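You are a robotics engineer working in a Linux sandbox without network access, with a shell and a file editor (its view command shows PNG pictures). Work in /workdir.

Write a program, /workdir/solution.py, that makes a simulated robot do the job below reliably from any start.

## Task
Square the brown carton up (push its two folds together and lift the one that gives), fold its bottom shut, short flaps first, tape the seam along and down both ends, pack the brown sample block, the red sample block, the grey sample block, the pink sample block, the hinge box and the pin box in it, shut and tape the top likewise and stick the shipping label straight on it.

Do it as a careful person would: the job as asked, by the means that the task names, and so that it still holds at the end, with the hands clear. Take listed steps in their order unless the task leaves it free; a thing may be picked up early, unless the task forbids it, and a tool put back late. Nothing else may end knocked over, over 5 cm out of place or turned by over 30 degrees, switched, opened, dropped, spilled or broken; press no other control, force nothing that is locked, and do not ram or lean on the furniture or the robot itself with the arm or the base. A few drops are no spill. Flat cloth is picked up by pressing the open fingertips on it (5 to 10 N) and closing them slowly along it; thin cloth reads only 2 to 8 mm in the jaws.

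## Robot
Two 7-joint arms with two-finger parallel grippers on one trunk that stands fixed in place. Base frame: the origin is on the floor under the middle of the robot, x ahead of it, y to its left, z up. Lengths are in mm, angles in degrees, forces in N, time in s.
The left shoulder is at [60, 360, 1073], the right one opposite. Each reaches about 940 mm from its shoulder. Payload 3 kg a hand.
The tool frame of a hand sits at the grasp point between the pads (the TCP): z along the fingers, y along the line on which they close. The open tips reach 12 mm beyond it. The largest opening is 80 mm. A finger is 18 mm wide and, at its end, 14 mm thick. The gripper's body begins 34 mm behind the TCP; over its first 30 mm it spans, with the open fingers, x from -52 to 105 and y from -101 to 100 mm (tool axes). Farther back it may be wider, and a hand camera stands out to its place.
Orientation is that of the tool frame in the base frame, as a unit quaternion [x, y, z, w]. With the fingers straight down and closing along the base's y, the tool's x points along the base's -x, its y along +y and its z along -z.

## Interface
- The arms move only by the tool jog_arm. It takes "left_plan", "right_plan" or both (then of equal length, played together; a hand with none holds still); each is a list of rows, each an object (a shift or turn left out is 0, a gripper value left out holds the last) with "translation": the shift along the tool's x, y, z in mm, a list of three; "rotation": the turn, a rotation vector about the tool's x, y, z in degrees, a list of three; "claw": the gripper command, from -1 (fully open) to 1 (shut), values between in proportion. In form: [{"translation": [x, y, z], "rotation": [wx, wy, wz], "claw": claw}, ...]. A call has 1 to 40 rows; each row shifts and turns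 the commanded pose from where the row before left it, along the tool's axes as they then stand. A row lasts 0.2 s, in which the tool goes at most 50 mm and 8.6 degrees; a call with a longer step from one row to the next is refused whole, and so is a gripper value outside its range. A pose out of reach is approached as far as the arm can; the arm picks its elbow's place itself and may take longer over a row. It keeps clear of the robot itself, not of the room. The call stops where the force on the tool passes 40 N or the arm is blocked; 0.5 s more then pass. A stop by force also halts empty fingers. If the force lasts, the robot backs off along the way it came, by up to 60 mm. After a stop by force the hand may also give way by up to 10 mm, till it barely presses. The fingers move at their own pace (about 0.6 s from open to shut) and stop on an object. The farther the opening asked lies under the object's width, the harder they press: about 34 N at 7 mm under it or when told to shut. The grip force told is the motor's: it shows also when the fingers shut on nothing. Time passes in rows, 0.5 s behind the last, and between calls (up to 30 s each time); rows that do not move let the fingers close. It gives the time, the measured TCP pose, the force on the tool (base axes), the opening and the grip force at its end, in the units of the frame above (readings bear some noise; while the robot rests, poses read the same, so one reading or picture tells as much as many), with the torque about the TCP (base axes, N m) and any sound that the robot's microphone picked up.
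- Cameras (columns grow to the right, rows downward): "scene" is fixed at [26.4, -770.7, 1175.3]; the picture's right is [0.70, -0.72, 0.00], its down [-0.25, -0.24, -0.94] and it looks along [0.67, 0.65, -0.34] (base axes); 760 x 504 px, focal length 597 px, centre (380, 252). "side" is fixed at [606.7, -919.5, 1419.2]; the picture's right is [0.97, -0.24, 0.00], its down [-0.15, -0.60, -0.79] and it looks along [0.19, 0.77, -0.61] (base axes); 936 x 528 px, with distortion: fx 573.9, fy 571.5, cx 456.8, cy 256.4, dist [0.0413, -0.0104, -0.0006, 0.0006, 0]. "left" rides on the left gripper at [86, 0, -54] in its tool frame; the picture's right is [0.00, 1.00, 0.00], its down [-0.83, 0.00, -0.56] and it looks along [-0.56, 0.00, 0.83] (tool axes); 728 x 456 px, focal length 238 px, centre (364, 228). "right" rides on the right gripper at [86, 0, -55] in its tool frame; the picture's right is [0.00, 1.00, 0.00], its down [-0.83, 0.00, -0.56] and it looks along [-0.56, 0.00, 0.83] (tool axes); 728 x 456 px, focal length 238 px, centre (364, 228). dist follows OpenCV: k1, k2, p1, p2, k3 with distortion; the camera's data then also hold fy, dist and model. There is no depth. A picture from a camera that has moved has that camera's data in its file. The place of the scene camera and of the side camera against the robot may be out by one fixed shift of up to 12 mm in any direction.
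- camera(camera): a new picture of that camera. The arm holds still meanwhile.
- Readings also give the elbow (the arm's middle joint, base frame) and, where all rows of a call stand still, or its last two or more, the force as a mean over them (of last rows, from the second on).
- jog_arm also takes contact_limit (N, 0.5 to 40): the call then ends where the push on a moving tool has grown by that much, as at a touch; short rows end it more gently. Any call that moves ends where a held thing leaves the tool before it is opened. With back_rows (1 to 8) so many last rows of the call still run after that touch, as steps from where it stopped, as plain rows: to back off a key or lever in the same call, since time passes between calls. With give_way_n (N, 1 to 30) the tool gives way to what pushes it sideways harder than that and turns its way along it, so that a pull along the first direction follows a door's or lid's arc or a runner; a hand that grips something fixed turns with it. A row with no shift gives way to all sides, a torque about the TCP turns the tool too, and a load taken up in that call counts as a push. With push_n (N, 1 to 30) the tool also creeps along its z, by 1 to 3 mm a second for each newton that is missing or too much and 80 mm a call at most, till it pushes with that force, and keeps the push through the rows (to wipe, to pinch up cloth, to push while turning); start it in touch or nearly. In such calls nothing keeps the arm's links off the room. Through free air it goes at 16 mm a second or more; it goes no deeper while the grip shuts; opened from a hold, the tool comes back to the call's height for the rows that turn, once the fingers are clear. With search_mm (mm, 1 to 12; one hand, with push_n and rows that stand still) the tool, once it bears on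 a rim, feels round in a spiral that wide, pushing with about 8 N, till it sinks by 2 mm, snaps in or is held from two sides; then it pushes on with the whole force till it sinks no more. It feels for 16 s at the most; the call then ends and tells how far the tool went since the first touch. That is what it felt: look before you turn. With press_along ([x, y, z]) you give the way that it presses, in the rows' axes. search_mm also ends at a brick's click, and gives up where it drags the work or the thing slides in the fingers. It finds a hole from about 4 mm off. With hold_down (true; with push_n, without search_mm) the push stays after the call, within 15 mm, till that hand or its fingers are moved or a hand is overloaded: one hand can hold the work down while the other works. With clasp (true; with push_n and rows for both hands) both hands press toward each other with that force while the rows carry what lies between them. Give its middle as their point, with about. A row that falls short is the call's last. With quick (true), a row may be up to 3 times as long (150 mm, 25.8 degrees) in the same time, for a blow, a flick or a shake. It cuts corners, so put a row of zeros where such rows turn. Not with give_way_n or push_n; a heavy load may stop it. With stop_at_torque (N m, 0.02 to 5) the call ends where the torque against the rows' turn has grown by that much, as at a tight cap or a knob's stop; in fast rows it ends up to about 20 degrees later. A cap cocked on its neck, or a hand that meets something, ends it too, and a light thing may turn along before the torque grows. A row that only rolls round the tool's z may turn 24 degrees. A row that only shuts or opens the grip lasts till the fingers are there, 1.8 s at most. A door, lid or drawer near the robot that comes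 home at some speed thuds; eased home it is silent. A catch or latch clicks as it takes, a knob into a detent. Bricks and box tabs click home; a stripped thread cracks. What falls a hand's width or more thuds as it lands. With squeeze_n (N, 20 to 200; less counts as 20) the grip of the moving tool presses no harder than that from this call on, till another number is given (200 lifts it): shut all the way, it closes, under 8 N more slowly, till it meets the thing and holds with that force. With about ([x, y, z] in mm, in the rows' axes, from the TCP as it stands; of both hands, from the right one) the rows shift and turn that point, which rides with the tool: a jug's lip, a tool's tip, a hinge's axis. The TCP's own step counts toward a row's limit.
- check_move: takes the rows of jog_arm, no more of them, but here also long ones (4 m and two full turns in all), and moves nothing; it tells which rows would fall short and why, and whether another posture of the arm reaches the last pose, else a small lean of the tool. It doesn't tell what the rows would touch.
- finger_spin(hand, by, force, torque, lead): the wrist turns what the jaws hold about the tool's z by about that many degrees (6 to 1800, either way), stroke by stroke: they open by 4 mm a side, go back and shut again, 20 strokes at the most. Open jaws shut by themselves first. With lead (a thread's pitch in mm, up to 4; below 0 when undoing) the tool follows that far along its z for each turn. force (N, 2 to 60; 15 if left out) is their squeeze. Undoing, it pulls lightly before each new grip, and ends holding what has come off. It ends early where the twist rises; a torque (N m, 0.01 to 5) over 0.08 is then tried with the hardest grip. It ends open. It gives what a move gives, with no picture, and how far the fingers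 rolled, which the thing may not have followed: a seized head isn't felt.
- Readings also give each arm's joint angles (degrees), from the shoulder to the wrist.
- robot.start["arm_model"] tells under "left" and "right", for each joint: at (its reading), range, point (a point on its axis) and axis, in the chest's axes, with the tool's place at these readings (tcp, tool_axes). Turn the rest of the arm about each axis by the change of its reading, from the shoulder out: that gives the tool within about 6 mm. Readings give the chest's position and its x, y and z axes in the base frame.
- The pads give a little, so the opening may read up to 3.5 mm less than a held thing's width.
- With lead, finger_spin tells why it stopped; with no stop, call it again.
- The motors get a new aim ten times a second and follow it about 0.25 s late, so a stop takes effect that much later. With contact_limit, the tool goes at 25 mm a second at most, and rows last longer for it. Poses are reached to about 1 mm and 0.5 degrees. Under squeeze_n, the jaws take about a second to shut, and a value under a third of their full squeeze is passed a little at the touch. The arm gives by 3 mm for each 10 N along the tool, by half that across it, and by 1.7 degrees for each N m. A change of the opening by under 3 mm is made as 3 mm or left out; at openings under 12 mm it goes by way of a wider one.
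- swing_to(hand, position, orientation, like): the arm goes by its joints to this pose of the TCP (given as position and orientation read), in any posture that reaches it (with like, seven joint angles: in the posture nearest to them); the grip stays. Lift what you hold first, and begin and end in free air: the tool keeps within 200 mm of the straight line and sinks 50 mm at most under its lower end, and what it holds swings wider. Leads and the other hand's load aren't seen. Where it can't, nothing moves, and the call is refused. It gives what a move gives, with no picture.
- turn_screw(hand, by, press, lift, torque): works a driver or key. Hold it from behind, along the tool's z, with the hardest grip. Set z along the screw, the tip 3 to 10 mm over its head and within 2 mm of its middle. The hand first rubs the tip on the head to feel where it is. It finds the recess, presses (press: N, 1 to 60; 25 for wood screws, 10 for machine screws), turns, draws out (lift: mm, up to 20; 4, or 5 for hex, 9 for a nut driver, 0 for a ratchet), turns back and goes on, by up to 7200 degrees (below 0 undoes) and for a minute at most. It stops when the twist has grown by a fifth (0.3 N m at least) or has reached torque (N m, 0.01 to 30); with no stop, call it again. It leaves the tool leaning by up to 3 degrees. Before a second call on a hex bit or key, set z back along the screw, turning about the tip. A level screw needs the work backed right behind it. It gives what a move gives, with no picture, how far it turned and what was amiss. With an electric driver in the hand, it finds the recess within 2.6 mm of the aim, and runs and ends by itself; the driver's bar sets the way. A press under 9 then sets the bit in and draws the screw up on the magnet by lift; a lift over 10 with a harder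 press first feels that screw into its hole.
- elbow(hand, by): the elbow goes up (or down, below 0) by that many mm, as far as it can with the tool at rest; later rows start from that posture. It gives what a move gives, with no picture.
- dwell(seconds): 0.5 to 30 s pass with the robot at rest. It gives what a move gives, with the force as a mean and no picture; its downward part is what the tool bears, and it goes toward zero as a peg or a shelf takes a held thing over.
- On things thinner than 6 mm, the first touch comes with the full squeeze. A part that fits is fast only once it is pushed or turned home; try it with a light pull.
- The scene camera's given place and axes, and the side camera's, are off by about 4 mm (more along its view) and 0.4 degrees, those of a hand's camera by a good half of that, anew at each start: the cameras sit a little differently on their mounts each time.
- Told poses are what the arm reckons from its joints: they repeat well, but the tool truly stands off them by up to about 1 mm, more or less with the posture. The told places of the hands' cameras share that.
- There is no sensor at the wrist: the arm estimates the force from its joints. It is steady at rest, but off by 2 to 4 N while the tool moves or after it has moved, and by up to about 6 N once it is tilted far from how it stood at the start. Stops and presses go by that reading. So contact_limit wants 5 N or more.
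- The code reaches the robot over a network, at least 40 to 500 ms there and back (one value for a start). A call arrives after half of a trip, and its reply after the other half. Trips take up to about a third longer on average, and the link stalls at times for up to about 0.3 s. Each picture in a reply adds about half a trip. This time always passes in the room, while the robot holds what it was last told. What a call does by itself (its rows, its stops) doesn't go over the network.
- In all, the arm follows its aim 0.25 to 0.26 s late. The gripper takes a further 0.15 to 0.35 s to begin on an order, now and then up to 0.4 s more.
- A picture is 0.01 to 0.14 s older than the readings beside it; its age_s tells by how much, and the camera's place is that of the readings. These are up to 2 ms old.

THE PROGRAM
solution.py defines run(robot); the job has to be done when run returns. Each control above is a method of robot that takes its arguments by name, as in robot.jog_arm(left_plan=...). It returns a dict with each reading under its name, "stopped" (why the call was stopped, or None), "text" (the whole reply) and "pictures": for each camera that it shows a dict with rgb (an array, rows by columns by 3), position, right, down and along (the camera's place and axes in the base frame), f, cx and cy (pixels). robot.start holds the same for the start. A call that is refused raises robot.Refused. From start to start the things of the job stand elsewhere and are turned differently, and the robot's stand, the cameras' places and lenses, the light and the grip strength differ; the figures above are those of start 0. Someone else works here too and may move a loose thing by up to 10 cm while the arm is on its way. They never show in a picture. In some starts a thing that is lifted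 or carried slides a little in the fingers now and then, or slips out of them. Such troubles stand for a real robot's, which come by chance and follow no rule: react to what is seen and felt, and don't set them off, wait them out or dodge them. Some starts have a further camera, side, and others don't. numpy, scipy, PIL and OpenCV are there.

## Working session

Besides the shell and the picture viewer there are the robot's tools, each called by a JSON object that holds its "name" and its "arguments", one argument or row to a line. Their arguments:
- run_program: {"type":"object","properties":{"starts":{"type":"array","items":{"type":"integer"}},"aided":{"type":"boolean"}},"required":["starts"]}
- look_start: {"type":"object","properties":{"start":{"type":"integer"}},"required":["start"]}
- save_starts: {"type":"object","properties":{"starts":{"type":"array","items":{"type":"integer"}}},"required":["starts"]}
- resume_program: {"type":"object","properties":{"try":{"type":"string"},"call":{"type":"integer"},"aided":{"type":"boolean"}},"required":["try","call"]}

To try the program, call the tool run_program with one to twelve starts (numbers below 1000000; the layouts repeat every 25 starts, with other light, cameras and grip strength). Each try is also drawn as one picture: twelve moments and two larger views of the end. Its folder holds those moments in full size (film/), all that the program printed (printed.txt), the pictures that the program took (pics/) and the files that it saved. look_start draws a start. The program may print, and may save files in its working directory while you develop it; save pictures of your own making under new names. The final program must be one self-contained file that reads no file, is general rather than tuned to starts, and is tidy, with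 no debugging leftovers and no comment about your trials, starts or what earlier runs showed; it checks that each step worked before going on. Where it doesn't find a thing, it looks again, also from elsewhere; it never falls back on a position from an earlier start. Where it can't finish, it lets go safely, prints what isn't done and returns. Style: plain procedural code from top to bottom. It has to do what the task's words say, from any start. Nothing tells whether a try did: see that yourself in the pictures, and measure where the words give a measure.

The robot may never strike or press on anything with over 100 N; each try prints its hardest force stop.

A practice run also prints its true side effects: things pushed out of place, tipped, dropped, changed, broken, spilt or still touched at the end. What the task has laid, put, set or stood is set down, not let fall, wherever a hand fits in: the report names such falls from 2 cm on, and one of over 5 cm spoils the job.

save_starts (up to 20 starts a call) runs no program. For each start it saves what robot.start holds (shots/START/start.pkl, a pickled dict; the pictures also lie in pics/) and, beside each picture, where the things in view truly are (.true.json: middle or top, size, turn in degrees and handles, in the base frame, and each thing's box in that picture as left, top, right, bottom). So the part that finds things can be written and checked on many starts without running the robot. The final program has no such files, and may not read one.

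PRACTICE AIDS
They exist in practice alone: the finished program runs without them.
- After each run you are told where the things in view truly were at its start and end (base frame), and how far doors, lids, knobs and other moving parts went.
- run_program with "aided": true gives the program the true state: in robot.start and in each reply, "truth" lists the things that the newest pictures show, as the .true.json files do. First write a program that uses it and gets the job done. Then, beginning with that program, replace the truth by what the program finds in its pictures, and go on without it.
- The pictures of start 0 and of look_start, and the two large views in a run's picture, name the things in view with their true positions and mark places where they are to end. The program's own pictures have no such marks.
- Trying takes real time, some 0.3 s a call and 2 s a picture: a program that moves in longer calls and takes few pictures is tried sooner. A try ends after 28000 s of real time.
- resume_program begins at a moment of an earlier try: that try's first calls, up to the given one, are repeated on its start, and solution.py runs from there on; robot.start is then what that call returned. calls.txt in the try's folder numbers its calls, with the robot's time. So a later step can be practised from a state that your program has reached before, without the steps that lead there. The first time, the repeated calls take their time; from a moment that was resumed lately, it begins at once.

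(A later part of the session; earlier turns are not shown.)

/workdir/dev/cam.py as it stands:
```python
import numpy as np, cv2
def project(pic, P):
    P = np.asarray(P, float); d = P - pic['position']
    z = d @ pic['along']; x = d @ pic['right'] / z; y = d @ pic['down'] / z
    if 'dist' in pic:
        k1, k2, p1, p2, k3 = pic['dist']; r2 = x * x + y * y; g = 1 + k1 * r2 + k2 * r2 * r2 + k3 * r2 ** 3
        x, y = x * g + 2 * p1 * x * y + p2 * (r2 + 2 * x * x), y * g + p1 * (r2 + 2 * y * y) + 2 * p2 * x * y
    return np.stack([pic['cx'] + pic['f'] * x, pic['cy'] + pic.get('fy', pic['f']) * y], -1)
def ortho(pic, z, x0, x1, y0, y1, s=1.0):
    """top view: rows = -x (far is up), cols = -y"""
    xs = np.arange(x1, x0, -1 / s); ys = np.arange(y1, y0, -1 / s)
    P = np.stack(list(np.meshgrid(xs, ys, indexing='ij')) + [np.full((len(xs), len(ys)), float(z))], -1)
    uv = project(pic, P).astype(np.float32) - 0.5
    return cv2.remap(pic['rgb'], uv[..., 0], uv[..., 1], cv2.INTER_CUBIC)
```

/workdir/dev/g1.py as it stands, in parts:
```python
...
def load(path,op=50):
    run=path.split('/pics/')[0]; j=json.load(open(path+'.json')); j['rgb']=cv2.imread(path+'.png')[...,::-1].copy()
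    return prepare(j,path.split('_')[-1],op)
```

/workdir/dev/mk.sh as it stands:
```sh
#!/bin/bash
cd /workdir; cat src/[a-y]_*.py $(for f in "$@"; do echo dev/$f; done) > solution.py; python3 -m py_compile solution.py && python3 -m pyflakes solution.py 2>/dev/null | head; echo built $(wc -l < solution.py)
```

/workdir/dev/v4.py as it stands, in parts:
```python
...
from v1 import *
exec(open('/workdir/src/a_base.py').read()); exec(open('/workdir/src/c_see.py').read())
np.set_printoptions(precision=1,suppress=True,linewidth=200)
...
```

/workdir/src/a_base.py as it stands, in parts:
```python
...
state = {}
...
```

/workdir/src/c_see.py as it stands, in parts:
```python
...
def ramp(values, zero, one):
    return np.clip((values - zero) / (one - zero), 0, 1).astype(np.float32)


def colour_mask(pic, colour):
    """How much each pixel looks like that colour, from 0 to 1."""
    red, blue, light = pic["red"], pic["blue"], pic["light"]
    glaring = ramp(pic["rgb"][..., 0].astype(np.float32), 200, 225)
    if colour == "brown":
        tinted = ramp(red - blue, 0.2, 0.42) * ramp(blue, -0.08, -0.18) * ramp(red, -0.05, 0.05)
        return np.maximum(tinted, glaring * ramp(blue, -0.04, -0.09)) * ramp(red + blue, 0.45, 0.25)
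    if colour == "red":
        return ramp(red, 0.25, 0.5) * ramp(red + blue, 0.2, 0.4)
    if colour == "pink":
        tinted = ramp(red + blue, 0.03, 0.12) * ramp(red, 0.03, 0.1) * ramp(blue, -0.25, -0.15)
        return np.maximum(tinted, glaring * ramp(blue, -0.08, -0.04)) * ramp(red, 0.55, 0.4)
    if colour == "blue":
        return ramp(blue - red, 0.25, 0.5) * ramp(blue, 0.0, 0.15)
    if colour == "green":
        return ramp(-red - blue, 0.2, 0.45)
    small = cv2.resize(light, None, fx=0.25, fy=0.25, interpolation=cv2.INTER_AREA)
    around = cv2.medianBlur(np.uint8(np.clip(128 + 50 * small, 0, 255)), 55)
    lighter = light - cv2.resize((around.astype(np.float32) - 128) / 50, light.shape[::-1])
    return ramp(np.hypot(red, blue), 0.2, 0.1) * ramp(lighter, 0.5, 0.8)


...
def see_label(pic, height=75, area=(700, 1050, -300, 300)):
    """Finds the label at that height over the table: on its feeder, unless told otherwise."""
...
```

```bash
cd /workdir; cat src/g_square.py src/h_flaps.py src/i_tape.py src/j_turn.py
```

```text
# ---------------------------------------------------------------- squaring the carton up

SQUARING_PLACE = vec(675, -300, 0)
TAPING_PLACE = vec(685, -270, 48)
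SIDEWAYS = tool(-Z, Y)


def find_flat_carton():
    for lift in (0, 60, 120):
        travel(right=(vec(state["carton"][0] - 30, state["carton"][1] - 20, 1040 + lift), rot(Y, 18) @ DOWN, 80))
        values, quality = see_flat_carton(look("right"))
        if quality > 0.5:
            state["carton"] = values
            return values
    raise Trouble("the flat carton was not found")


def slide_flat_carton():
    """Slides the flat carton under the fingertips to where both hands can get at its folds."""
    for _ in range(5):
        x, y, yaw = find_flat_carton()
        way = vec(*(SQUARING_PLACE[:2] - (x, y)), 0)
        if np.linalg.norm(way) < 15:
            return
        touch = (vec(x, y, TABLE + 30) + 30 * unit(way), rot(Z, yaw) @ DOWN, 60)
        travel(right=shifted(touch, 30 * Z, 60))
        move(right=shifted(touch, -16 * Z), contact_limit=8)
        move(right=[shifted(aim("right"), -3.5 * Z), shifted(aim("right"), way - 3.5 * Z)], speed=80)
        rise("right", TABLE + 100)
    raise Trouble("the flat carton could not be slid into place")


def fold_poses(angle, squeeze, place=SQUARING_PLACE):
    """The hands at the two folds, with the short walls raised by angle and the fingers squeeze mm inside the folds.

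    The left hand leans away from the rising wall, and the carton slides to the right to make room for that.
    """
    tilt = np.clip(0.8 * (angle - 25), 0, 20)
    lean = rot(X, -tilt) @ SIDEWAYS
    height = 14.5 + 0.2 * tilt
    slide = np.clip(2 * (angle - 15), 0, 130)
    room = 9
    if angle > 17:
        corners = vec((-52, 0, -34), (-52, 0, -94)) @ lean.T + (height - 3.5) * Z
        room = max(room, *((3.5 - corners[:, 2] * cos(angle)) / sin(angle) - corners[:, 1]))
    left = vec(-20, 205 + room - squeeze - slide, height)
    right = vec(-20, -44 - 170 * cos(angle) - 3 * sin(angle) + squeeze - slide, 11 + 170 * sin(angle))
    origin, turn = vec(*place[:2], TABLE), rot(Z, place[2])
    return {"left": (origin + turn @ left, turn @ lean, 20), "right": (origin + turn @ right, turn @ SIDEWAYS, 20)}


def open_carton():
    """Pushes the folds together and lifts the one that gives, on past square, so that the carton stays open."""
    for _ in range(3):
        slide_flat_carton()
        wide = fold_poses(2, -10, state["carton"])
        travel(*(shifted(wide[hand], 110 * Z, 20) for hand in HANDS))
        move_both([{hand: shifted(wide[hand], 30 * Z) for hand in HANDS}])
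        move_both([wide], speed=60)
        move_both([fold_poses(2, 2, state["carton"]), fold_poses(2, 2)], speed=30, turn=10)
        for angle, squeeze in ((2, 15), (8, 15), (14, 10), (20, 7), (30, 5), (45, 3)):
            move_both([fold_poses(angle, squeeze)], speed=20)
        move_both([fold_poses(angle, 2.5) for angle in (*np.linspace(45, 114, 9), *range(105, 44, -10))], speed=50)
        move(shifted(aim("left"), 10 * Y), shifted(aim("right"), -15 * Y), speed=30)
        move(shifted(aim("left"), vec(0, 30, 200)), shifted(aim("right"), vec(0, -20, 120)))
        values = find_carton((SQUARING_PLACE[0], SQUARING_PLACE[1] - 104, 0, 46), OPEN, OPEN, lying=True)
        if values[3] > 30:
            return
    raise Trouble("the carton did not open")


def stand_carton():
    """Takes the lying carton by its upper flap and stands it on end, bottom up."""
    values = state["carton"]
    middle, axes = carton_pose(values, True, OPEN)
    turn = rot(Z, values[2])
    edge = middle + axes @ vec(85 * sin(values[3]) + 1.75, 0, 135)
    pivot = middle + axes @ vec(-85 * sin(values[3]) - 3.5, 0, -137)

    def pitched(angle):
        return rot(Y, angle) @ rot(Z, 25) @ tool(X, Y)

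    def hooked(angle, width):
        return pivot + turn @ rot(Y, angle) @ turn.T @ (edge + turn @ (6 * X) - pivot), turn @ pitched(15), width

    travel(left=REST["left"])
    move(right=glide("right", (edge + turn @ vec(-60, -25, 130), turn @ pitched(45), 36), like=(-30, 7, 15, -150, 110, 130, -5)))
    move(right=(edge + turn @ vec(-50, -20, 35), turn @ pitched(25)), speed=120)
    move(right=[(edge + turn @ vec(-25, -10, 6), turn @ pitched(15)), hooked(0, 36)], speed=60)
    move(right=[hooked(3, 20), hooked(8, 10), hooked(14, 0)], speed=50)
    grip("right", 0)
    move(right=[(vec(edge[0] + 50, edge[1] + 20, 1040), pitched(40)), (vec(660, -300, 1075), pitched(70)),
                (vec(715, -240, 1040), pitched(90))], speed=100, turn=25)
    move(right=(vec(715, -240, 1008), pitched(90)), speed=50)
    grip("right", 30)
    rise("right", 1100)
    find_carton((645, -245, 0, 55), OPEN, OPEN)


def flap_pinch(place, shear, z, width):
    """Both hands from above on the short flaps of the carton that stands at place, its short walls turned to shear."""
    turn = rot(Z, place[2] + shear - 90) @ DOWN
    return {hand: (vec(*place[:2], z) + rot(Z, place[2]) @ (121.7 * SIDE[hand] * Y), turn, width) for hand in HANDS}


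def carry_by_flaps(goal, lower, bends=()):
    """Takes the carton by its short flaps, bends its walls to the angles bends, and sets it down at goal."""
    values = state["carton"]
    start, shears = values[:3], (values[3], *bends)
    z = carton_pose(values, False, lower)[0][2] + 123
    travel(*flap_pinch(start, shears[0], z + 75, 50).values())
    move_both([flap_pinch(start, shears[0], z, 50)], speed=80)
    move_both([flap_pinch(start, shears[0], z, 0)], squeeze_n=200)
    move_both([flap_pinch(start, shear, z + 5, 0) for shear in shears], turn=25)
    move_both([flap_pinch(place, shears[-1], z + 5, 0) for place in np.linspace(start, goal, 7)[1:]], speed=100, turn=20)
    move_both([flap_pinch(goal, shears[-1], z, 0)])
    move_both([flap_pinch(goal, shears[-1], z, 60)])
    move_both([flap_pinch(goal, shears[-1], z + 75, 60)])
    if abs(find_carton((*goal, 90), OPEN, lower)[3] - 90) > 7:
        raise Trouble("the carton does not stay square")
    if not carton_is_at(goal):
        raise Trouble("the carton slipped while it was carried")


def square_carton():
    """Bends the walls well past square, so that they spring back to square."""
    carry_by_flaps(TAPING_PLACE, OPEN, (135, 94))


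# ---------------------------------------------------------------- folding the flaps

def set_rim(values, lower):
    """Notes the frame of the rim that is being worked on: origin in its middle, y along the seam, z up."""
    middle, turn = carton_pose(values, False, lower)
    state["rim"] = middle + 52 * Z, turn


def at_rim(position, turn, *width):
    origin, axes = state["rim"]
    return (origin + axes @ position, axes @ turn, *width)


def short_flap_poses(y, z, lean):
    return {hand: at_rim(vec(-33, SIDE[hand] * y, z), rot(X, -SIDE[hand] * lean) @ DOWN, 80) for hand in HANDS}


def fold_short_flaps(lower):
    """Each hand's inner finger bends a short flap down against the wall, so that it springs back to level."""
    set_rim(state["carton"], lower)
    travel(*short_flap_poses(190, 125, 0).values())
    move_both([short_flap_poses(190, 75, 0)], speed=100)
    move_both([short_flap_poses(*step) for step in ((135, 72, 0), (128, 50, 6), (128, 18, 12), (128, -5, 12), (131, -24, 5),
                                                    (145, -24, 0), (159, -24, 0), (159, -24, 0))], speed=40)
    move_both([short_flap_poses(*step) for step in ((135, -24, 3), (128, -5, 10), (128, 30, 10), (135, 110, 0))], speed=80)
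    if min(find_carton(state["carton"], (0, 0, 90, 90), lower)[6:]) < 60:
        raise Trouble("a short flap stands up again")


def long_flap_poses(far, near, gap=0, y=60):
    """The shut fingertips gap mm off the outsides of the long flaps, when these are folded by the angles far and near."""
    poses = {}
    for hand, angle, turn in (("left", far, rot(X, -30) @ rot(Y, 30) @ rot(Z, 180) @ DOWN), ("right", near, rot(Y, -28) @ DOWN)):
        s = SIDE[hand]
        along, normal = vec(-s * sin(angle), 0, cos(angle)), vec(s * cos(angle), 0, sin(angle))
        nearest = (cuboid((-9, -14, 12), (9, 14, 12)) @ turn.T @ normal).min()
        poses[hand] = at_rim(vec(85 * s, y, 0) + 62 * along + (2 + gap - nearest) * normal, turn, 0)
    return poses


def fold_long_flaps(lower):
    """Creases the long flaps one after the other, so that one hand can press them shut."""
    set_rim(state["carton"], lower)
    start = long_flap_poses(0, 0, 25)
    travel(*(shifted(start[hand], 90 * Z, 0) for hand in HANDS))
    move_both([start, long_flap_poses(0, 0, 6)], speed=100)
    move_both([long_flap_poses(*angles) for angles in ((0, 0), (10, 10), (20, 20), (35, 35), (50, 50), (65, 45), (78, 40), (88, 35),
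                                                       (70, 45), (50, 55), (45, 70), (42, 80), (42, 88))], speed=45)
    end = long_flap_poses(35, 35, 30)
    move_both([long_flap_poses(42, 65), long_flap_poses(42, 42), end, {hand: shifted(end[hand], 60 * Z) for hand in HANDS}], speed=80)
    if min(find_carton(state["carton"], (42, 42, 90, 90), lower)[4:6]) < 25:
        raise Trouble("a long flap stands up again")


def hold_pose(angle, gap=0):
    """The left hand, near the seam's far end, with a fingertip gap mm off the far flap; once that is shut, the other is on the near flap."""
    along, normal = vec(-sin(angle), 0, cos(angle)), vec(cos(angle), 0, sin(angle))
    return at_rim(vec(67, 95, 15) + 67 * along + (2 + gap) * normal, rot(X, -30) @ rot(Z, -90) @ DOWN, 36)


def pin_pose(angle, gap=0):
    return long_flap_poses(0, angle, gap, -70)["right"]


def hold_flaps_shut(lower):
    """Presses both long flaps shut with the left hand, which stays there.

    The right hand shuts the near flap first and pins the carton with it, or the light carton would slide away.
    """
    set_rim(state["carton"], lower)
    far, near = np.minimum(state["carton"][4:6], 90)
    travel(shifted(hold_pose(far, 15), 60 * Z, 36), shifted(pin_pose(near, 15), 60 * Z, 0))
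    settle(*HANDS)
    move([hold_pose(far, 15), hold_pose(far, 2)], [pin_pose(near, 15), pin_pose(near, 2)], speed=60)
    move(right=[pin_pose(angle) for angle in np.linspace(near, 90, 6)] + [pin_pose(90, -9)], speed=40)
    move(left=[hold_pose(angle) for angle in np.linspace(far, 90, 6)] + [hold_pose(90, -13)], speed=40)
    move(right=[pin_pose(90, 30), shifted(pin_pose(90, 100), state["rim"][1] @ (-40 * Y))], speed=80)
    if measured("left")[0][2] - state["rim"][0][2] > 17:
        raise Trouble("the long flaps would not shut")
    travel(right=facing("right", at_rim(vec(-190, -190, 230), DOWN)[0], state["rim"][0]))
    values, quality = see_carton([look(hand) for hand in HANDS], state["carton"], SHUT, lower)
    if quality < 0.5:
        raise Trouble("the shut carton was not found")
    state["carton"] = values
    set_rim(values, lower)


# ---------------------------------------------------------------- taping

TAPING_POSTURE = (-10, 45, -10, -75, 105, 108, 140)
END, TOP = 136.5, 13.0
GUN_LENGTH = 175.0


def gun_pose(y, z, lean):
    """The right hand when the gun's roller is at y, z of the rim's frame and its handle trails by lean."""
    u, v = -sin(lean) * Y - cos(lean) * Z, sin(lean) * Z - cos(lean) * Y
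    return at_rim(vec(-2, y, z) - state["gun length"] * u + 27 * v, np.column_stack([u, v, np.cross(u, v)]) @ DOWN)


def steady_pose(above, aside=0, back=0):
    """The left hand's shut fingers on the far flap, beside the gun's way."""
    return at_rim(vec(65 + aside, 60 + back, 18 + above), rot(Z, -70) @ rot(X, -42) @ rot(Z, -115) @ DOWN, 0)


def roll(*steps, speed=30):
    """Leads the roller through steps (y, z, lean) and gives what was heard meanwhile."""
    state["heard"], state["roller"] = "", steps[-1]
    move(right=[gun_pose(*step) for step in steps], speed=speed, turn=18)
    if not 17 < opening("right") < 25:
        raise Trouble("the gun has slipped in the fingers")
    return state["heard"]


def feel_gun_length():
    """Feels with the roller for the carton's top, which tells how far it stands out of the hand. Tells whether that is as it should be."""
    state["roller"] = (-95, TOP, -2)
    touch = shifted(gun_pose(*state["roller"]), -45 * state["rim"][1][:, 0])
    move(right=shifted(touch, 30 * Z), speed=90, turn=18)
    if not gun_sits_well() or not move(right=shifted(touch, -12 * Z), contact_limit=6, speed=15):
        return False
    state["gun length"] += aim("right")[0][2] - touch[0][2]
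    move(right=shifted(aim("right"), 20 * Z), speed=30)
    return abs(state["gun length"] - GUN_LENGTH) < 15


def bring_gun():
    """Fetches the gun; if it shifts in the fingers on the way, lays it down and takes it anew."""
    for _ in range(5):
        state["gun length"] = GUN_LENGTH
        take_gun(145)
        carry_gun(gun_pose(-175, 60, -30), TAPING_POSTURE)
        if gun_sits_well() and feel_gun_length():
            return
        lift_gun_off()
        carry_gun_off(GUN_PARK)
    raise Trouble("the gun keeps shifting in the fingers")


def take_bearings():
    """Lets the right hand rest in free air, and notes the force that it then feels and its opening."""
    settle("right")
    state["free"] = vec(*state["now"]["right_ft_force"]), opening("right")


def presses_hard(inward, limit):
    """Whether the gun is pushed back with more than limit, or pries the jaws open."""
    force, width = state["free"]
    return (force - state["now"]["right_ft_force"]) @ state["rim"][1] @ vec(0, *inward) > limit or opening("right") > width + 0.4


def press_on(path, inward, most):
    """Rolls the tape on, stretch by stretch. Where none is heard to unroll, it goes over that stretch again, further inward.

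    Gives how much further that was in the end.
    """
    depth = 0
    for stretch in zip(path, path[1:]):
        while "rip" not in roll(*(step + depth * vec(*inward, 0) for step in stretch)):
            if depth >= most or presses_hard(inward, 7):
                break
            depth += 2
    return depth


def steady_carton():
    """Takes the left hand from the seam, which the tape now holds, to the far flap, and presses that."""
    move(left=[hold_pose(90, 30), shifted(hold_pose(90, 50), state["rim"][1] @ (90 * X), 0), steady_pose(30, 30)], speed=80)
    move(left=steady_pose(8), speed=80)
    settle("left")
    move(left=steady_pose(-10), speed=30)


def roll_tape():
    """Rolls the tape up one end wall, along the seam and down the other end wall, and cuts it there.

    The roller goes round the corners in the air, because it would jam on them.
    """
    roll((-150, 35, -25), (-155, 0, -38), (-147, -62, -38), speed=70)
    take_bearings()
    press_on([(3.5 - END, z, -38) for z in (-62, -40, -23, -2)], (1, 0), 8)
    roll((-END, 8, -36), (-131, 18, -22), (-118, 20, -2))
    take_bearings()
    press_on([(y, TOP - 1.5, -2) for y in (-118, *range(-110, 0, 20))], (0, -1), 4)
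    steady_carton()
    press_on([(y, TOP - 1.5, -2) for y in (*range(-10, 100, 20), 121)], (0, -1), 4)
    roll((125, TOP + 3, 5), (135, TOP + 3, 35), (END + 7, 6, 56), (END + 7, -12, 56))
    take_bearings()
    wall = END - press_on([(END + 1, -12, 56), (END, -14, 56)], (-1, 0), 10)
    roll((wall - 1, -26, 56))
    wall -= press_on([(wall - 1, -26, 56), (wall - 1.5, -48, 56)], (-1, 0), 4)
    for deeper in (1.5, 3.5, 5.5):
        if "snap" in roll((wall - deeper, -55, 56), (wall - deeper, -55, 39), speed=20) or "snap" in roll((wall - deeper, -55, 36)):
            return
    raise Trouble("the tape was not cut")


def lift_gun_off():
    """Takes the gun off the carton, wherever its roller is on it."""
    if state["roller"] is not None:
        (y, z, lean), state["roller"] = state["roller"], None
        if abs(y) > 125:
            y = 172 * np.sign(y)
            move(right=gun_pose(y, z + 2, lean), speed=50)
        move(right=[gun_pose(y, 60, np.clip(lean, -30, 20)), gun_pose(np.clip(y, -110, -60), 90, 0)], speed=90, turn=18)


def draw_back():
    """Takes the left hand and the gun off the carton."""
    if opening("left") > 10:
        move(left=[hold_pose(90, 30), shifted(hold_pose(90, 100), state["rim"][1] @ (70 * Y))], speed=80)
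    else:
        move(left=steady_pose(30, 30), speed=80)
    move(left=steady_pose(170, 190, 200), speed=120)
    lift_gun_off()


def shows_tape(pic, y, z):
    """Whether the spot y, z of the rim's frame looks more orange than the card beside it."""
    origin, axes = state["rim"]
    spots = project(pic, origin + vec(*((x, y, z) for x in (0, -55, 55))) @ axes.T).astype(np.float32)
    middle, *beside = cv2.remap(cv2.blur(pic["red"] - pic["blue"], (5, 5)), spots[None, :, 0], spots[None, :, 1], cv2.INTER_LINEAR)[0]
    return middle > np.mean(beside) + 0.13


def tape_is_whole():
    origin, axes = state["rim"]
    travel(right=facing("right", origin + axes @ vec(-150, -270, 130), origin - 30 * Z))
    spots = [(y, 0) for y in range(10, 120, 20)] + [(123.5, z) for z in (-12, -28, -46)]
    pics = {hand: look(hand) for hand in HANDS}
    return all(shows_tape(pics[hand], SIDE[hand] * y, z) for hand in HANDS for y, z in spots)


def tape_seam(lower):
    if not carton_is_at(TAPING_PLACE):
        carry_between_hands(TAPING_PLACE, lower)
        find_carton((*TAPING_PLACE, 90), *state["shape"])
    hold_flaps_shut(lower)
    state["roller"] = None
    try:
        bring_gun()
        roll_tape()
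    finally:
        draw_back()
    carry_gun_off(GUN_PARK if lower == OPEN else state["gun's place"])
    set_rim(find_carton(state["carton"], SHUT, lower), lower)
    if not tape_is_whole():
        raise Trouble("the tape has a gap")


# ---------------------------------------------------------------- turning the carton over

TURNING_PLACE = vec(640, -240, 0)
LEVEL_POSTURES = ((-10, 45, -20, -100, -115, 125, 25), (-28, 40, 8, -110, 76, 92, -16))


def upright_clasp(place, shear, z, gap):
    """Both hands from above, the sides of their fingers gap mm off the end walls of the carton at place."""
    middle, turn = vec(*place[:2], z), rot(Z, place[2] + shear - 90)
    return {hand: (middle + rot(Z, place[2]) @ (SIDE[hand] * (132.5 + gap) * Y), turn @ tool(-Z, SIDE[hand] * Y), 60) for hand in HANDS}


def carry_between_hands(goal, lower):
    """Takes the shut carton between both hands and sets it down at goal."""
    values = state["carton"]
    start, shear = values[:3], values[3]
    z = carton_pose(values, False, lower)[0][2] + 35
    travel(*upright_clasp(start, shear, z + 70, 12).values())
    move_both([upright_clasp(start, shear, z, 12)], speed=80)
    settle(*HANDS)
    move_both([upright_clasp(start, shear, z, -2.5), upright_clasp(start, shear, z + 6, -2.5)], speed=25)
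    move_both([upright_clasp(place, shear, z + 6, -2.5) for place in np.linspace(start, goal, 8)[1:]], speed=100, turn=25)
    move_both([upright_clasp(goal, shear, z, -2.5), upright_clasp(goal, shear, z, 20)], speed=30)
    move_both([upright_clasp(goal, shear, z + 70, 40)])
    state["carton"] = vec(*goal, *values[3:])


def level_clasp(middle, roll, gap):
    """Both hands nearly level, their fingertips gap mm off the end walls, rolled toward the robot."""
    return {hand: (middle + SIDE[hand] * (137.4 + gap) * Y, rot(Y, -roll) @ tool(vec(0, -SIDE[hand] * sin(75), -cos(75)), Z), 44)
            for hand in HANDS}


def tumble(point, angle, start, goal):
    """Gives the carton, tipped by angle so far, a quarter turn between the hands, which hold it at its point.

    Its middle goes from start to goal, and its lowest edge stays close to the table.
    """
    corners = np.vstack(carton_parts(90, SHUT, OPEN)) - point

    def held(turned, lift, gap):
        turn = rot(Y, angle + turned)
        middle = start + (goal - start) * np.clip(turned / 30 - 2, 0, 1) + turn @ point
        return level_clasp(vec(*middle[:2], TABLE + lift - (corners @ turn.T)[:, 2].min()), 90 - turned, gap)

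    travel(*held(0, 60 if angle else 130, 30 if angle else 70).values(), like=LEVEL_POSTURES)
    move_both([held(0, 0, 12)], speed=80)
    settle(*HANDS)
    move_both([held(0, 0, -3.5), held(0, 8, -3.5)], speed=25)
    move_both([held(turned, 8, -3.5) for turned in range(10, 91, 10)], speed=100, turn=25)
    move_both([held(90, 0, -3.5), held(90, 0, 10)], speed=25)
    move_both([held(90, 60, 30)])


def turn_carton_over():
    carry_between_hands(TURNING_PLACE, OPEN)
    tumble(vec(0, 0, 0), 0, TURNING_PLACE, TURNING_PLACE)
    tumble(vec(-33, 0, -27.5), 90, TURNING_PLACE, PACKING_PLACE)
    move(*(shifted(aim(hand), vec(0, 40 * SIDE[hand], 160)) for hand in HANDS))
    values = find_carton((*PACKING_PLACE, 90), OPEN, SHUT)
    set_rim(values, OPEN)
    if sum(shows_tape(pic, y, 0) for pic in state["views"] for y in range(-90, 91, 30)) > 10:
        state["shape"] = (SHUT, OPEN, False)
        raise Trouble("the carton is still bottom up")
```

```bash
cd /workdir; cat dev/g1.py; cat dev/mont.py; python3 dev/mont.py tmp/m23.png 2 1.0 runs/086_start23/pics/002_left.png runs/086_start23/pics/005_left.png runs/086_start23/pics/009_left.png; ls runs/086_start23/pics | sed -n 20,40p
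```

```text
import sys,json,pickle; sys.path.insert(0,'/workdir'); sys.path.insert(0,'/workdir/dev')
import numpy as np, cv2
exec(open('/workdir/solution.py').read().split('# ======== debug layer')[0])
import cam
np.set_printoptions(precision=1,suppress=True,linewidth=200)
def load(path,op=50):
    run=path.split('/pics/')[0]; j=json.load(open(path+'.json')); j['rgb']=cv2.imread(path+'.png')[...,::-1].copy()
    return prepare(j,path.split('_')[-1],op)
import sys, cv2, numpy as np
# usage: mont.py out cols scale file[:x0,y0,x1,y1] ...
out, cols, sc = sys.argv[1], int(sys.argv[2]), float(sys.argv[3])
ims = []
for a in sys.argv[4:]:
    f, *c = a.split(':')
    im = cv2.imread(f)
    if c:
        x0, y0, x1, y1 = map(int, c[0].split(',')); im = im[y0:y1, x0:x1]
    im = cv2.resize(im, None, fx=sc, fy=sc, interpolation=cv2.INTER_CUBIC if sc > 1 else cv2.INTER_AREA)
    cv2.putText(im, f.split('/')[-1][:-4], (4, 14), 0, 0.5, (0, 255, 255), 1)
    ims.append(im)
H = max(i.shape[0] for i in ims); W = max(i.shape[1] for i in ims)
ims = [cv2.copyMakeBorder(i, 0, H - i.shape[0], 0, W - i.shape[1], 0) for i in ims]
while len(ims) % cols: ims.append(np.zeros_like(ims[0]))
cv2.imwrite(out, np.vstack([np.hstack(ims[i:i + cols]) for i in range(0, len(ims), cols)]))
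010_right.png
016_left.json
016_left.png
017_right.json
017_right.png
019_left.json
019_left.png
020_right.json
020_right.png
022_left.json
022_left.png
023_right.json
023_right.png
028_left.json
028_left.png
039_left.json
039_left.png
043_left.json
043_left.png
062_right.json
062_right.png
```

View /workdir/tmp/m23.png

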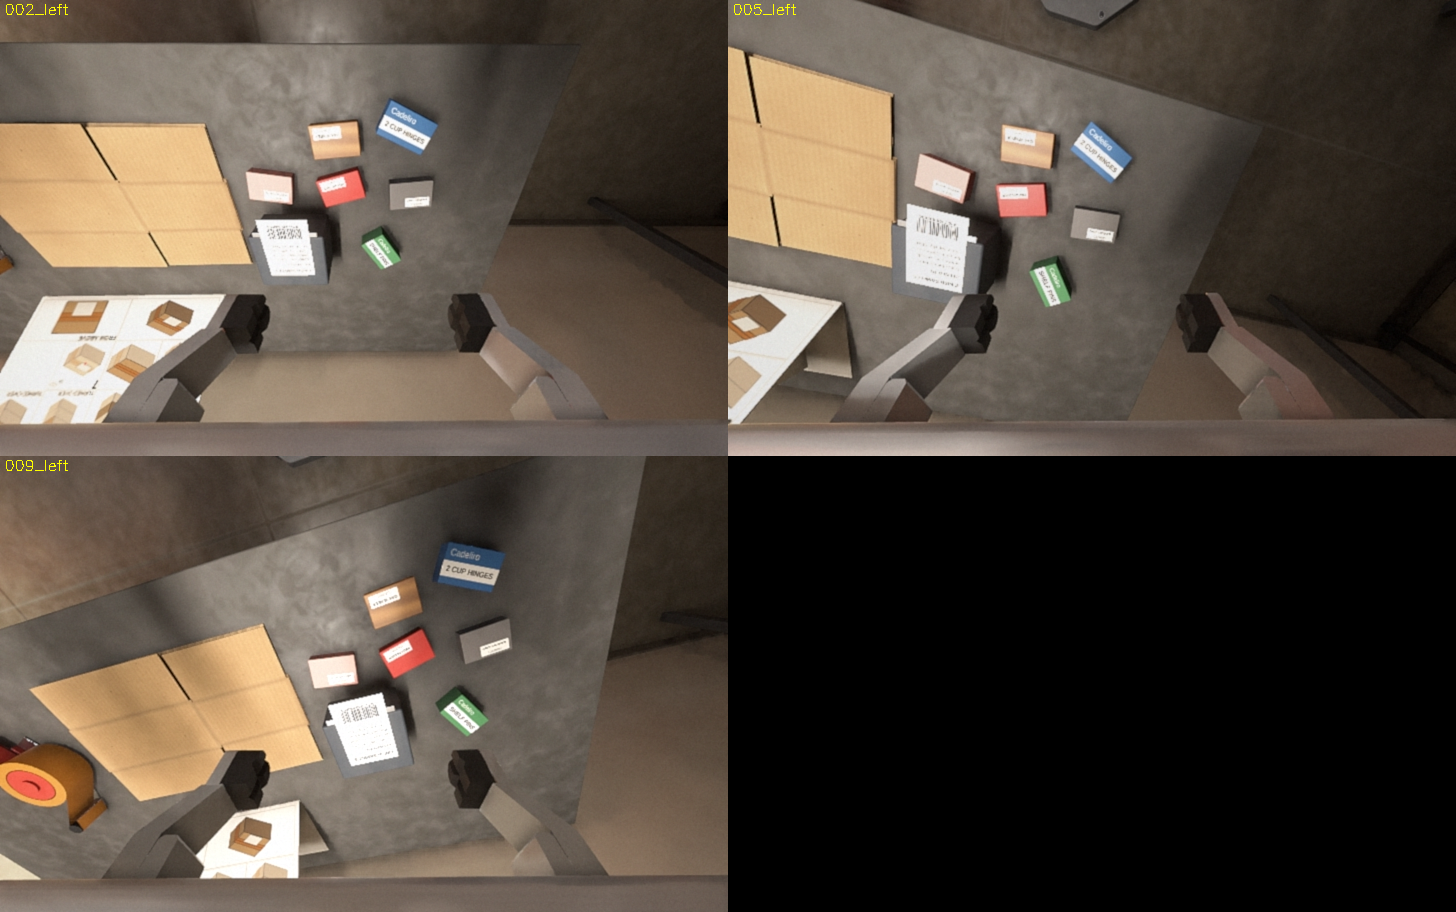

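```bash
cd /workdir; cat > dev/lb1.py <<'E'
exec(open('/workdir/dev/g1.py').read())
ims=[]
for n in ('002','005','009'):
    pic=load('runs/086_start23/pics/%s_left'%n,80)
    m=colour_mask(pic,'white')
    print(n, see_label(pic), state['left','grey'])
    ims.append(np.hstack([m*255, np.clip(pic['light']*100+100,0,255)]))
    for p in ((285,255),(300,100),(120,200)):
        print(p, pic['light'][p[1],p[0]], pic['red'][p[1],p[0]], pic['blue'][p[1],p[0]])
cv2.imwrite('tmp/lb1.png',np.vstack(ims).astype(np.uint8))
E
python3 dev/lb1.py; cat dev/p5.py | head -40
```

```text
002 (array([808.2,   6.7,  -0.9]), 0) [4.9 4.8 4.7]
(285, 255) 0.7574598 -0.0025834655 0.0032674407
(300, 100) 0.08627939 -0.0073447227 -0.005142212
(120, 200) 0.47800365 0.115698814 -0.2268591
005 (array([810. ,   7.4,  -0.9]), 0) [4.9 4.8 4.7]
(285, 255) -0.10128212 -0.0075769424 -0.009690762
(300, 100) 0.20194642 -0.018842697 0.025100231
(120, 200) 0.4300073 0.11236429 -0.23909235
009 (array([806. ,   6.5,   0.6]), 0) [4.9 4.8 4.7]
(285, 255) 0.5037777 0.12662172 -0.24921179
(300, 100) 0.21434467 -0.015996933 0.01074028
(120, 200) -0.45910487 -0.014588356 -0.018654823
exec(open('/workdir/dev/gs.py').read().split("if __name__")[0])
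from multiprocessing import Pool
cv2.setNumThreads(1); np.set_printoptions(precision=2)
seen={}
for run in sorted(glob.glob('/workdir/runs/0[678]*_start*')):
    if os.path.exists(run+'/state_survey.pkl'): seen[run.split('start')[1]]=run
def job(a):
    st,run=a; state.clear(); state.update(pickle.load(open(run+'/state_survey.pkl','rb'))); its=state['items']
    if st=='23': its['pink sample block']=vec(723,-18,82)
    out=[]
    for f in sorted(glob.glob(run+'/pics/*_left.png'))[1:4]:
        p=load(f[:-4],80); row=[]
        for n in ITEMS:
            v,q=see_item(p,n,ITEMS[n][1],flat_shape(state['carton'])); row.append((q,np.linalg.norm(v[:2]-its[n][:2]),abs(wrap(v[2]-its[n][2],180))))
        out.append(row)
    return int(st),np.array(out)
with Pool(2) as pool: R=dict(pool.map(job,list(seen.items())))
for st in sorted(R):
    bad=[f"{list(ITEMS)[j][:5]}{i}:{R[st][i,j]}" for i in range(3) for j in range(6) if R[st][i,j,0]<0.7 or R[st][i,j,1]>3 or R[st][i,j,2]>3]
    if bad: print(st,' '.join(bad))
A=np.vstack(list(R.values())); print(np.percentile(A[...,0],[10,50],axis=0))
```

View /workdir/tmp/lb1.png

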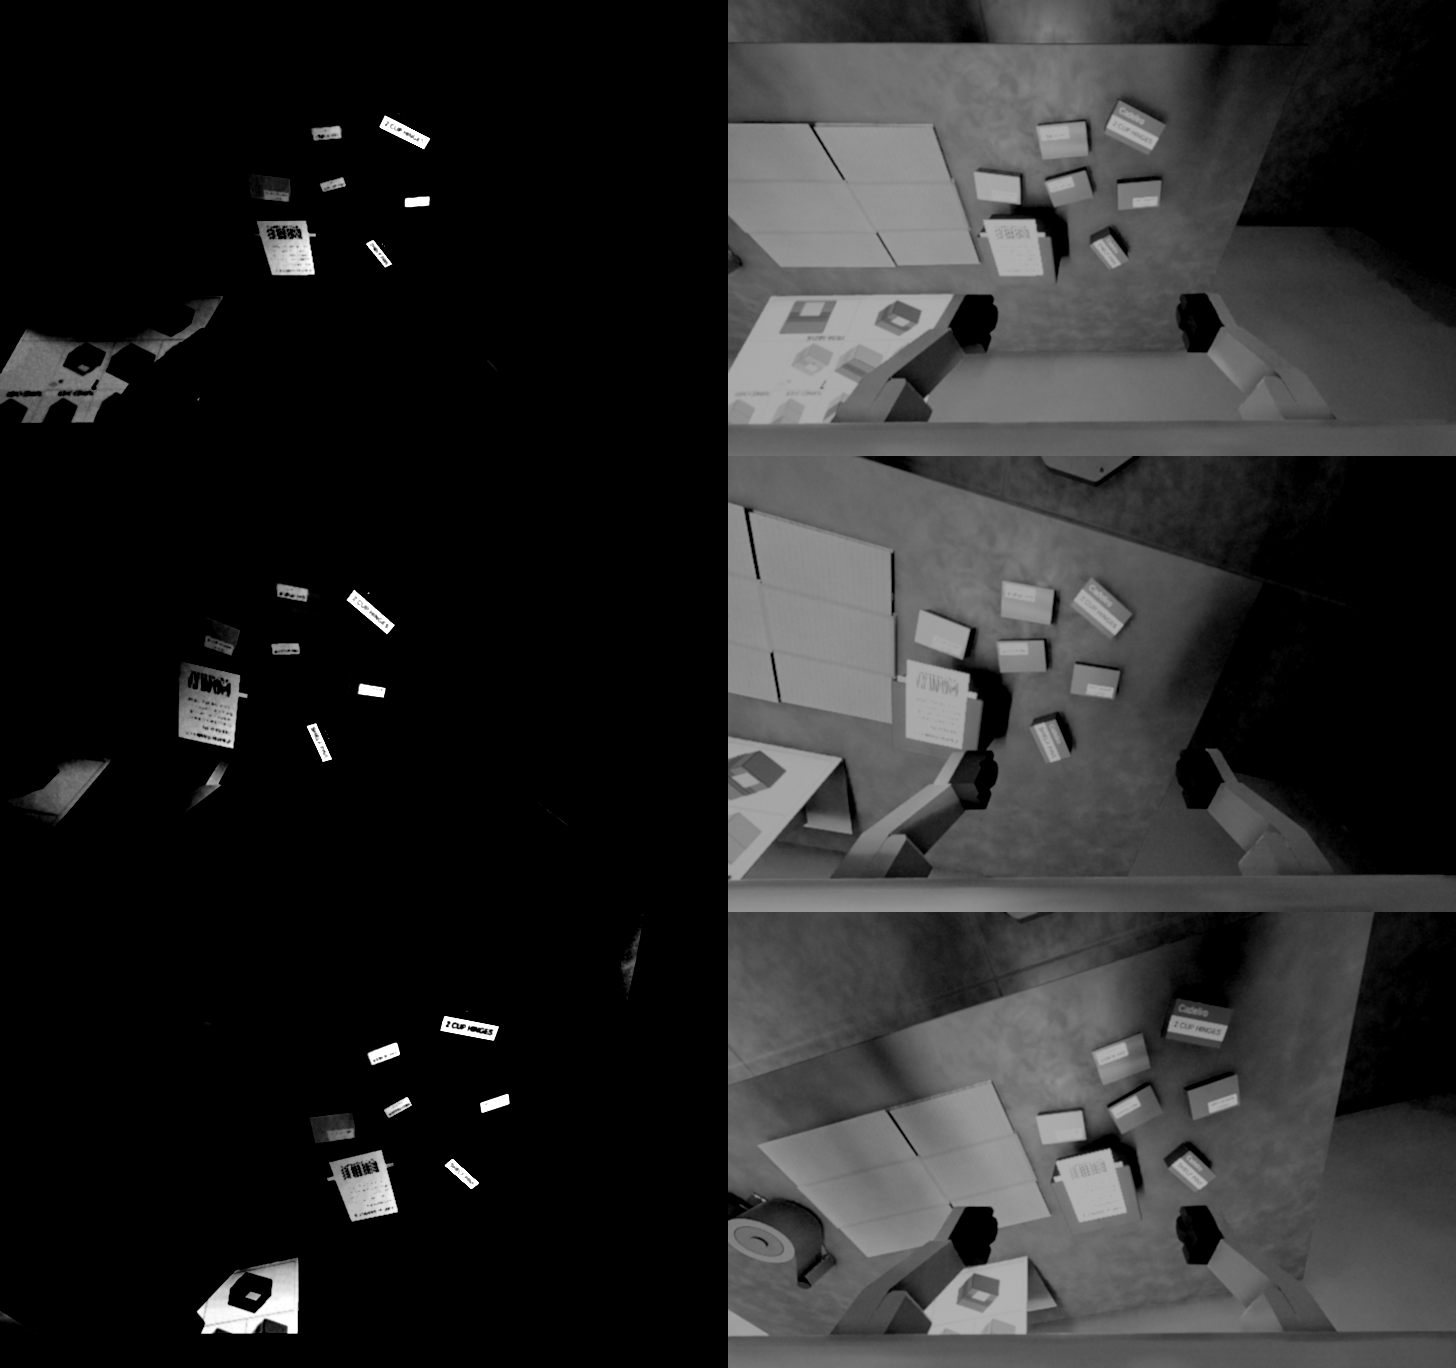

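```bash
cd /workdir; cp solution.py tmp/old_solution.py
python3 - <<'E'
p='/workdir/src/c_see.py'; s=open(p).read()
s=s.replace("""    return ramp(np.hypot(red, blue), 0.2, 0.1) * ramp(lighter, 0.5, 0.8)
""","""    clipped = ramp(pic["rgb"].min(-1).astype(np.float32), 215, 240)
    return ramp(np.hypot(red, blue), 0.2, 0.1) * np.maximum(ramp(lighter, 0.5, 0.8), clipped)
""")
open(p,'w').write(s)
E
bash dev/mk.sh dbg.py r2.py; cat dev/gs.py | head -30; ls runs/086_start23/*.pkl; cat dev/r2.py
```

```text
built 1894
exec(open('/workdir/dev/g1.py').read())
import glob,os
def cases():
    out=[]
    for run in sorted(glob.glob('/workdir/runs/07[378]_start*')+glob.glob('/workdir/runs/069_start*')):
        if not os.path.exists(run+'/state_survey.pkl'): continue
        s=pickle.load(open(run+'/state_survey.pkl','rb')); fs=sorted(glob.glob(run+'/pics/*_left.png'))
        out+=[(run,f[:-4],s['items']['grey sample block']) for f in fs[1:4]]
        if os.path.exists(run+'/state_turn_carton_over.pkl'):
            s=pickle.load(open(run+'/state_turn_carton_over.pkl','rb'))
            k=[int(l.split()[0]) for l in open(run+'/trace.txt') if 'turn_carton_over' in l][-1]
            for f in fs:
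                p=json.load(open(f[:-4]+'.json'))['position']
                if int(f[-12:-9])>k and abs(p[2]-1097)<8 and abs(p[1]-110)<8: out.append((run,f[:-4],s['items']['grey sample block'])); break
    return out
def pic_of(c):
    state.clear(); state.update(pickle.load(open(c[0]+'/state_survey.pkl','rb'))); return load(c[1],80)
if __name__=='__main__':
    C=cases(); print(len(C)); ims=[]
    for c in C:
        p=pic_of(c); x,y,_=c[2]; ims.append(from_above(p,p['rgb'][...,::-1].copy(),762,(x-55,x+55,y-55,y+55),1.1)[:100,:100])
    ims+=[0*ims[0]]*(-len(ims)%14)
    cv2.imwrite('/tmp/m.png',np.vstack([np.hstack(ims[i:i+14]) for i in range(0,len(ims),14)]))
runs/086_start23/carton091.pkl
runs/086_start23/carton104.pkl
runs/086_start23/carton115.pkl
runs/086_start23/carton122.pkl
runs/086_start23/carton129.pkl
runs/086_start23/carton138.pkl
runs/086_start23/carton198.pkl
runs/086_start23/carton229.pkl
runs/086_start23/carton382.pkl
runs/086_start23/carton393.pkl
runs/086_start23/carton400.pkl
runs/086_start23/carton407.pkl
runs/086_start23/carton416.pkl
runs/086_start23/carton477.pkl
runs/086_start23/carton490.pkl
runs/086_start23/carton505.pkl
runs/086_start23/carton516.pkl
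runs/086_start23/carton526.pkl
runs/086_start23/state_carry_by_flaps2.pkl
runs/086_start23/state_carry_to_labelling_place.pkl
runs/086_start23/state_clear_carton_area.pkl
runs/086_start23/state_fold_long_flaps.pkl
runs/086_start23/state_fold_long_flaps2.pkl
runs/086_start23/state_fold_short_flaps.pkl
runs/086_start23/state_fold_short_flaps2.pkl
runs/086_start23/state_lay_label.pkl
runs/086_start23/state_open_carton.pkl
runs/086_start23/state_pack_items.pkl
runs/086_start23/state_park_gun.pkl
runs/086_start23/state_press_label.pkl
runs/086_start23/state_put_gun_back.pkl
runs/086_start23/state_square_carton.pkl
runs/086_start23/state_stand_carton.pkl
runs/086_start23/state_survey.pkl
runs/086_start23/state_take_label.pkl
runs/086_start23/state_tape_seam.pkl
runs/086_start23/state_tape_seam2.pkl
runs/086_start23/state_turn_carton_over.pkl

_run, _persist, _handle, _press_on, _gaps = run, persist, handle_width, press_on, tape_is_whole
def persist(step, *args):
    _persist(step, *args); name = step.__name__ + ('2' if args and args[-1] == SHUT else '')
    pickle.dump(keep(), open(f'state_{name}.pkl', 'wb')); D.setdefault('done', []).append(f"{name}@{D['calls']}")
def handle_width():
    v = _handle(); D.setdefault('handle', []).append(v); return v
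def press_on(*a):
    d = _press_on(*a); D.setdefault('depth', []).append(d); return d
def tape_is_whole():
    g = _gaps(); say('whole', g, D.pop('depth', ''), round(state['gun length'], 1)); return g
_draw_back = draw_back
def draw_back():
    _draw_back()
_floc = find_label_on_carton
def find_label_on_carton():
    r = _floc(); t = tr('shipping label'); D['label'] = vec(*r); return r
def run(robot):
    D['quiet'] = True
    try: _run(Proxy(robot))
    finally: say(' '.join(D.get('done', [])[-2:]), 'label', D.get('label'), 'thuds', [l.split()[0] + l.split()[2] for l in open('trace.txt') if 'thud' in l])
```

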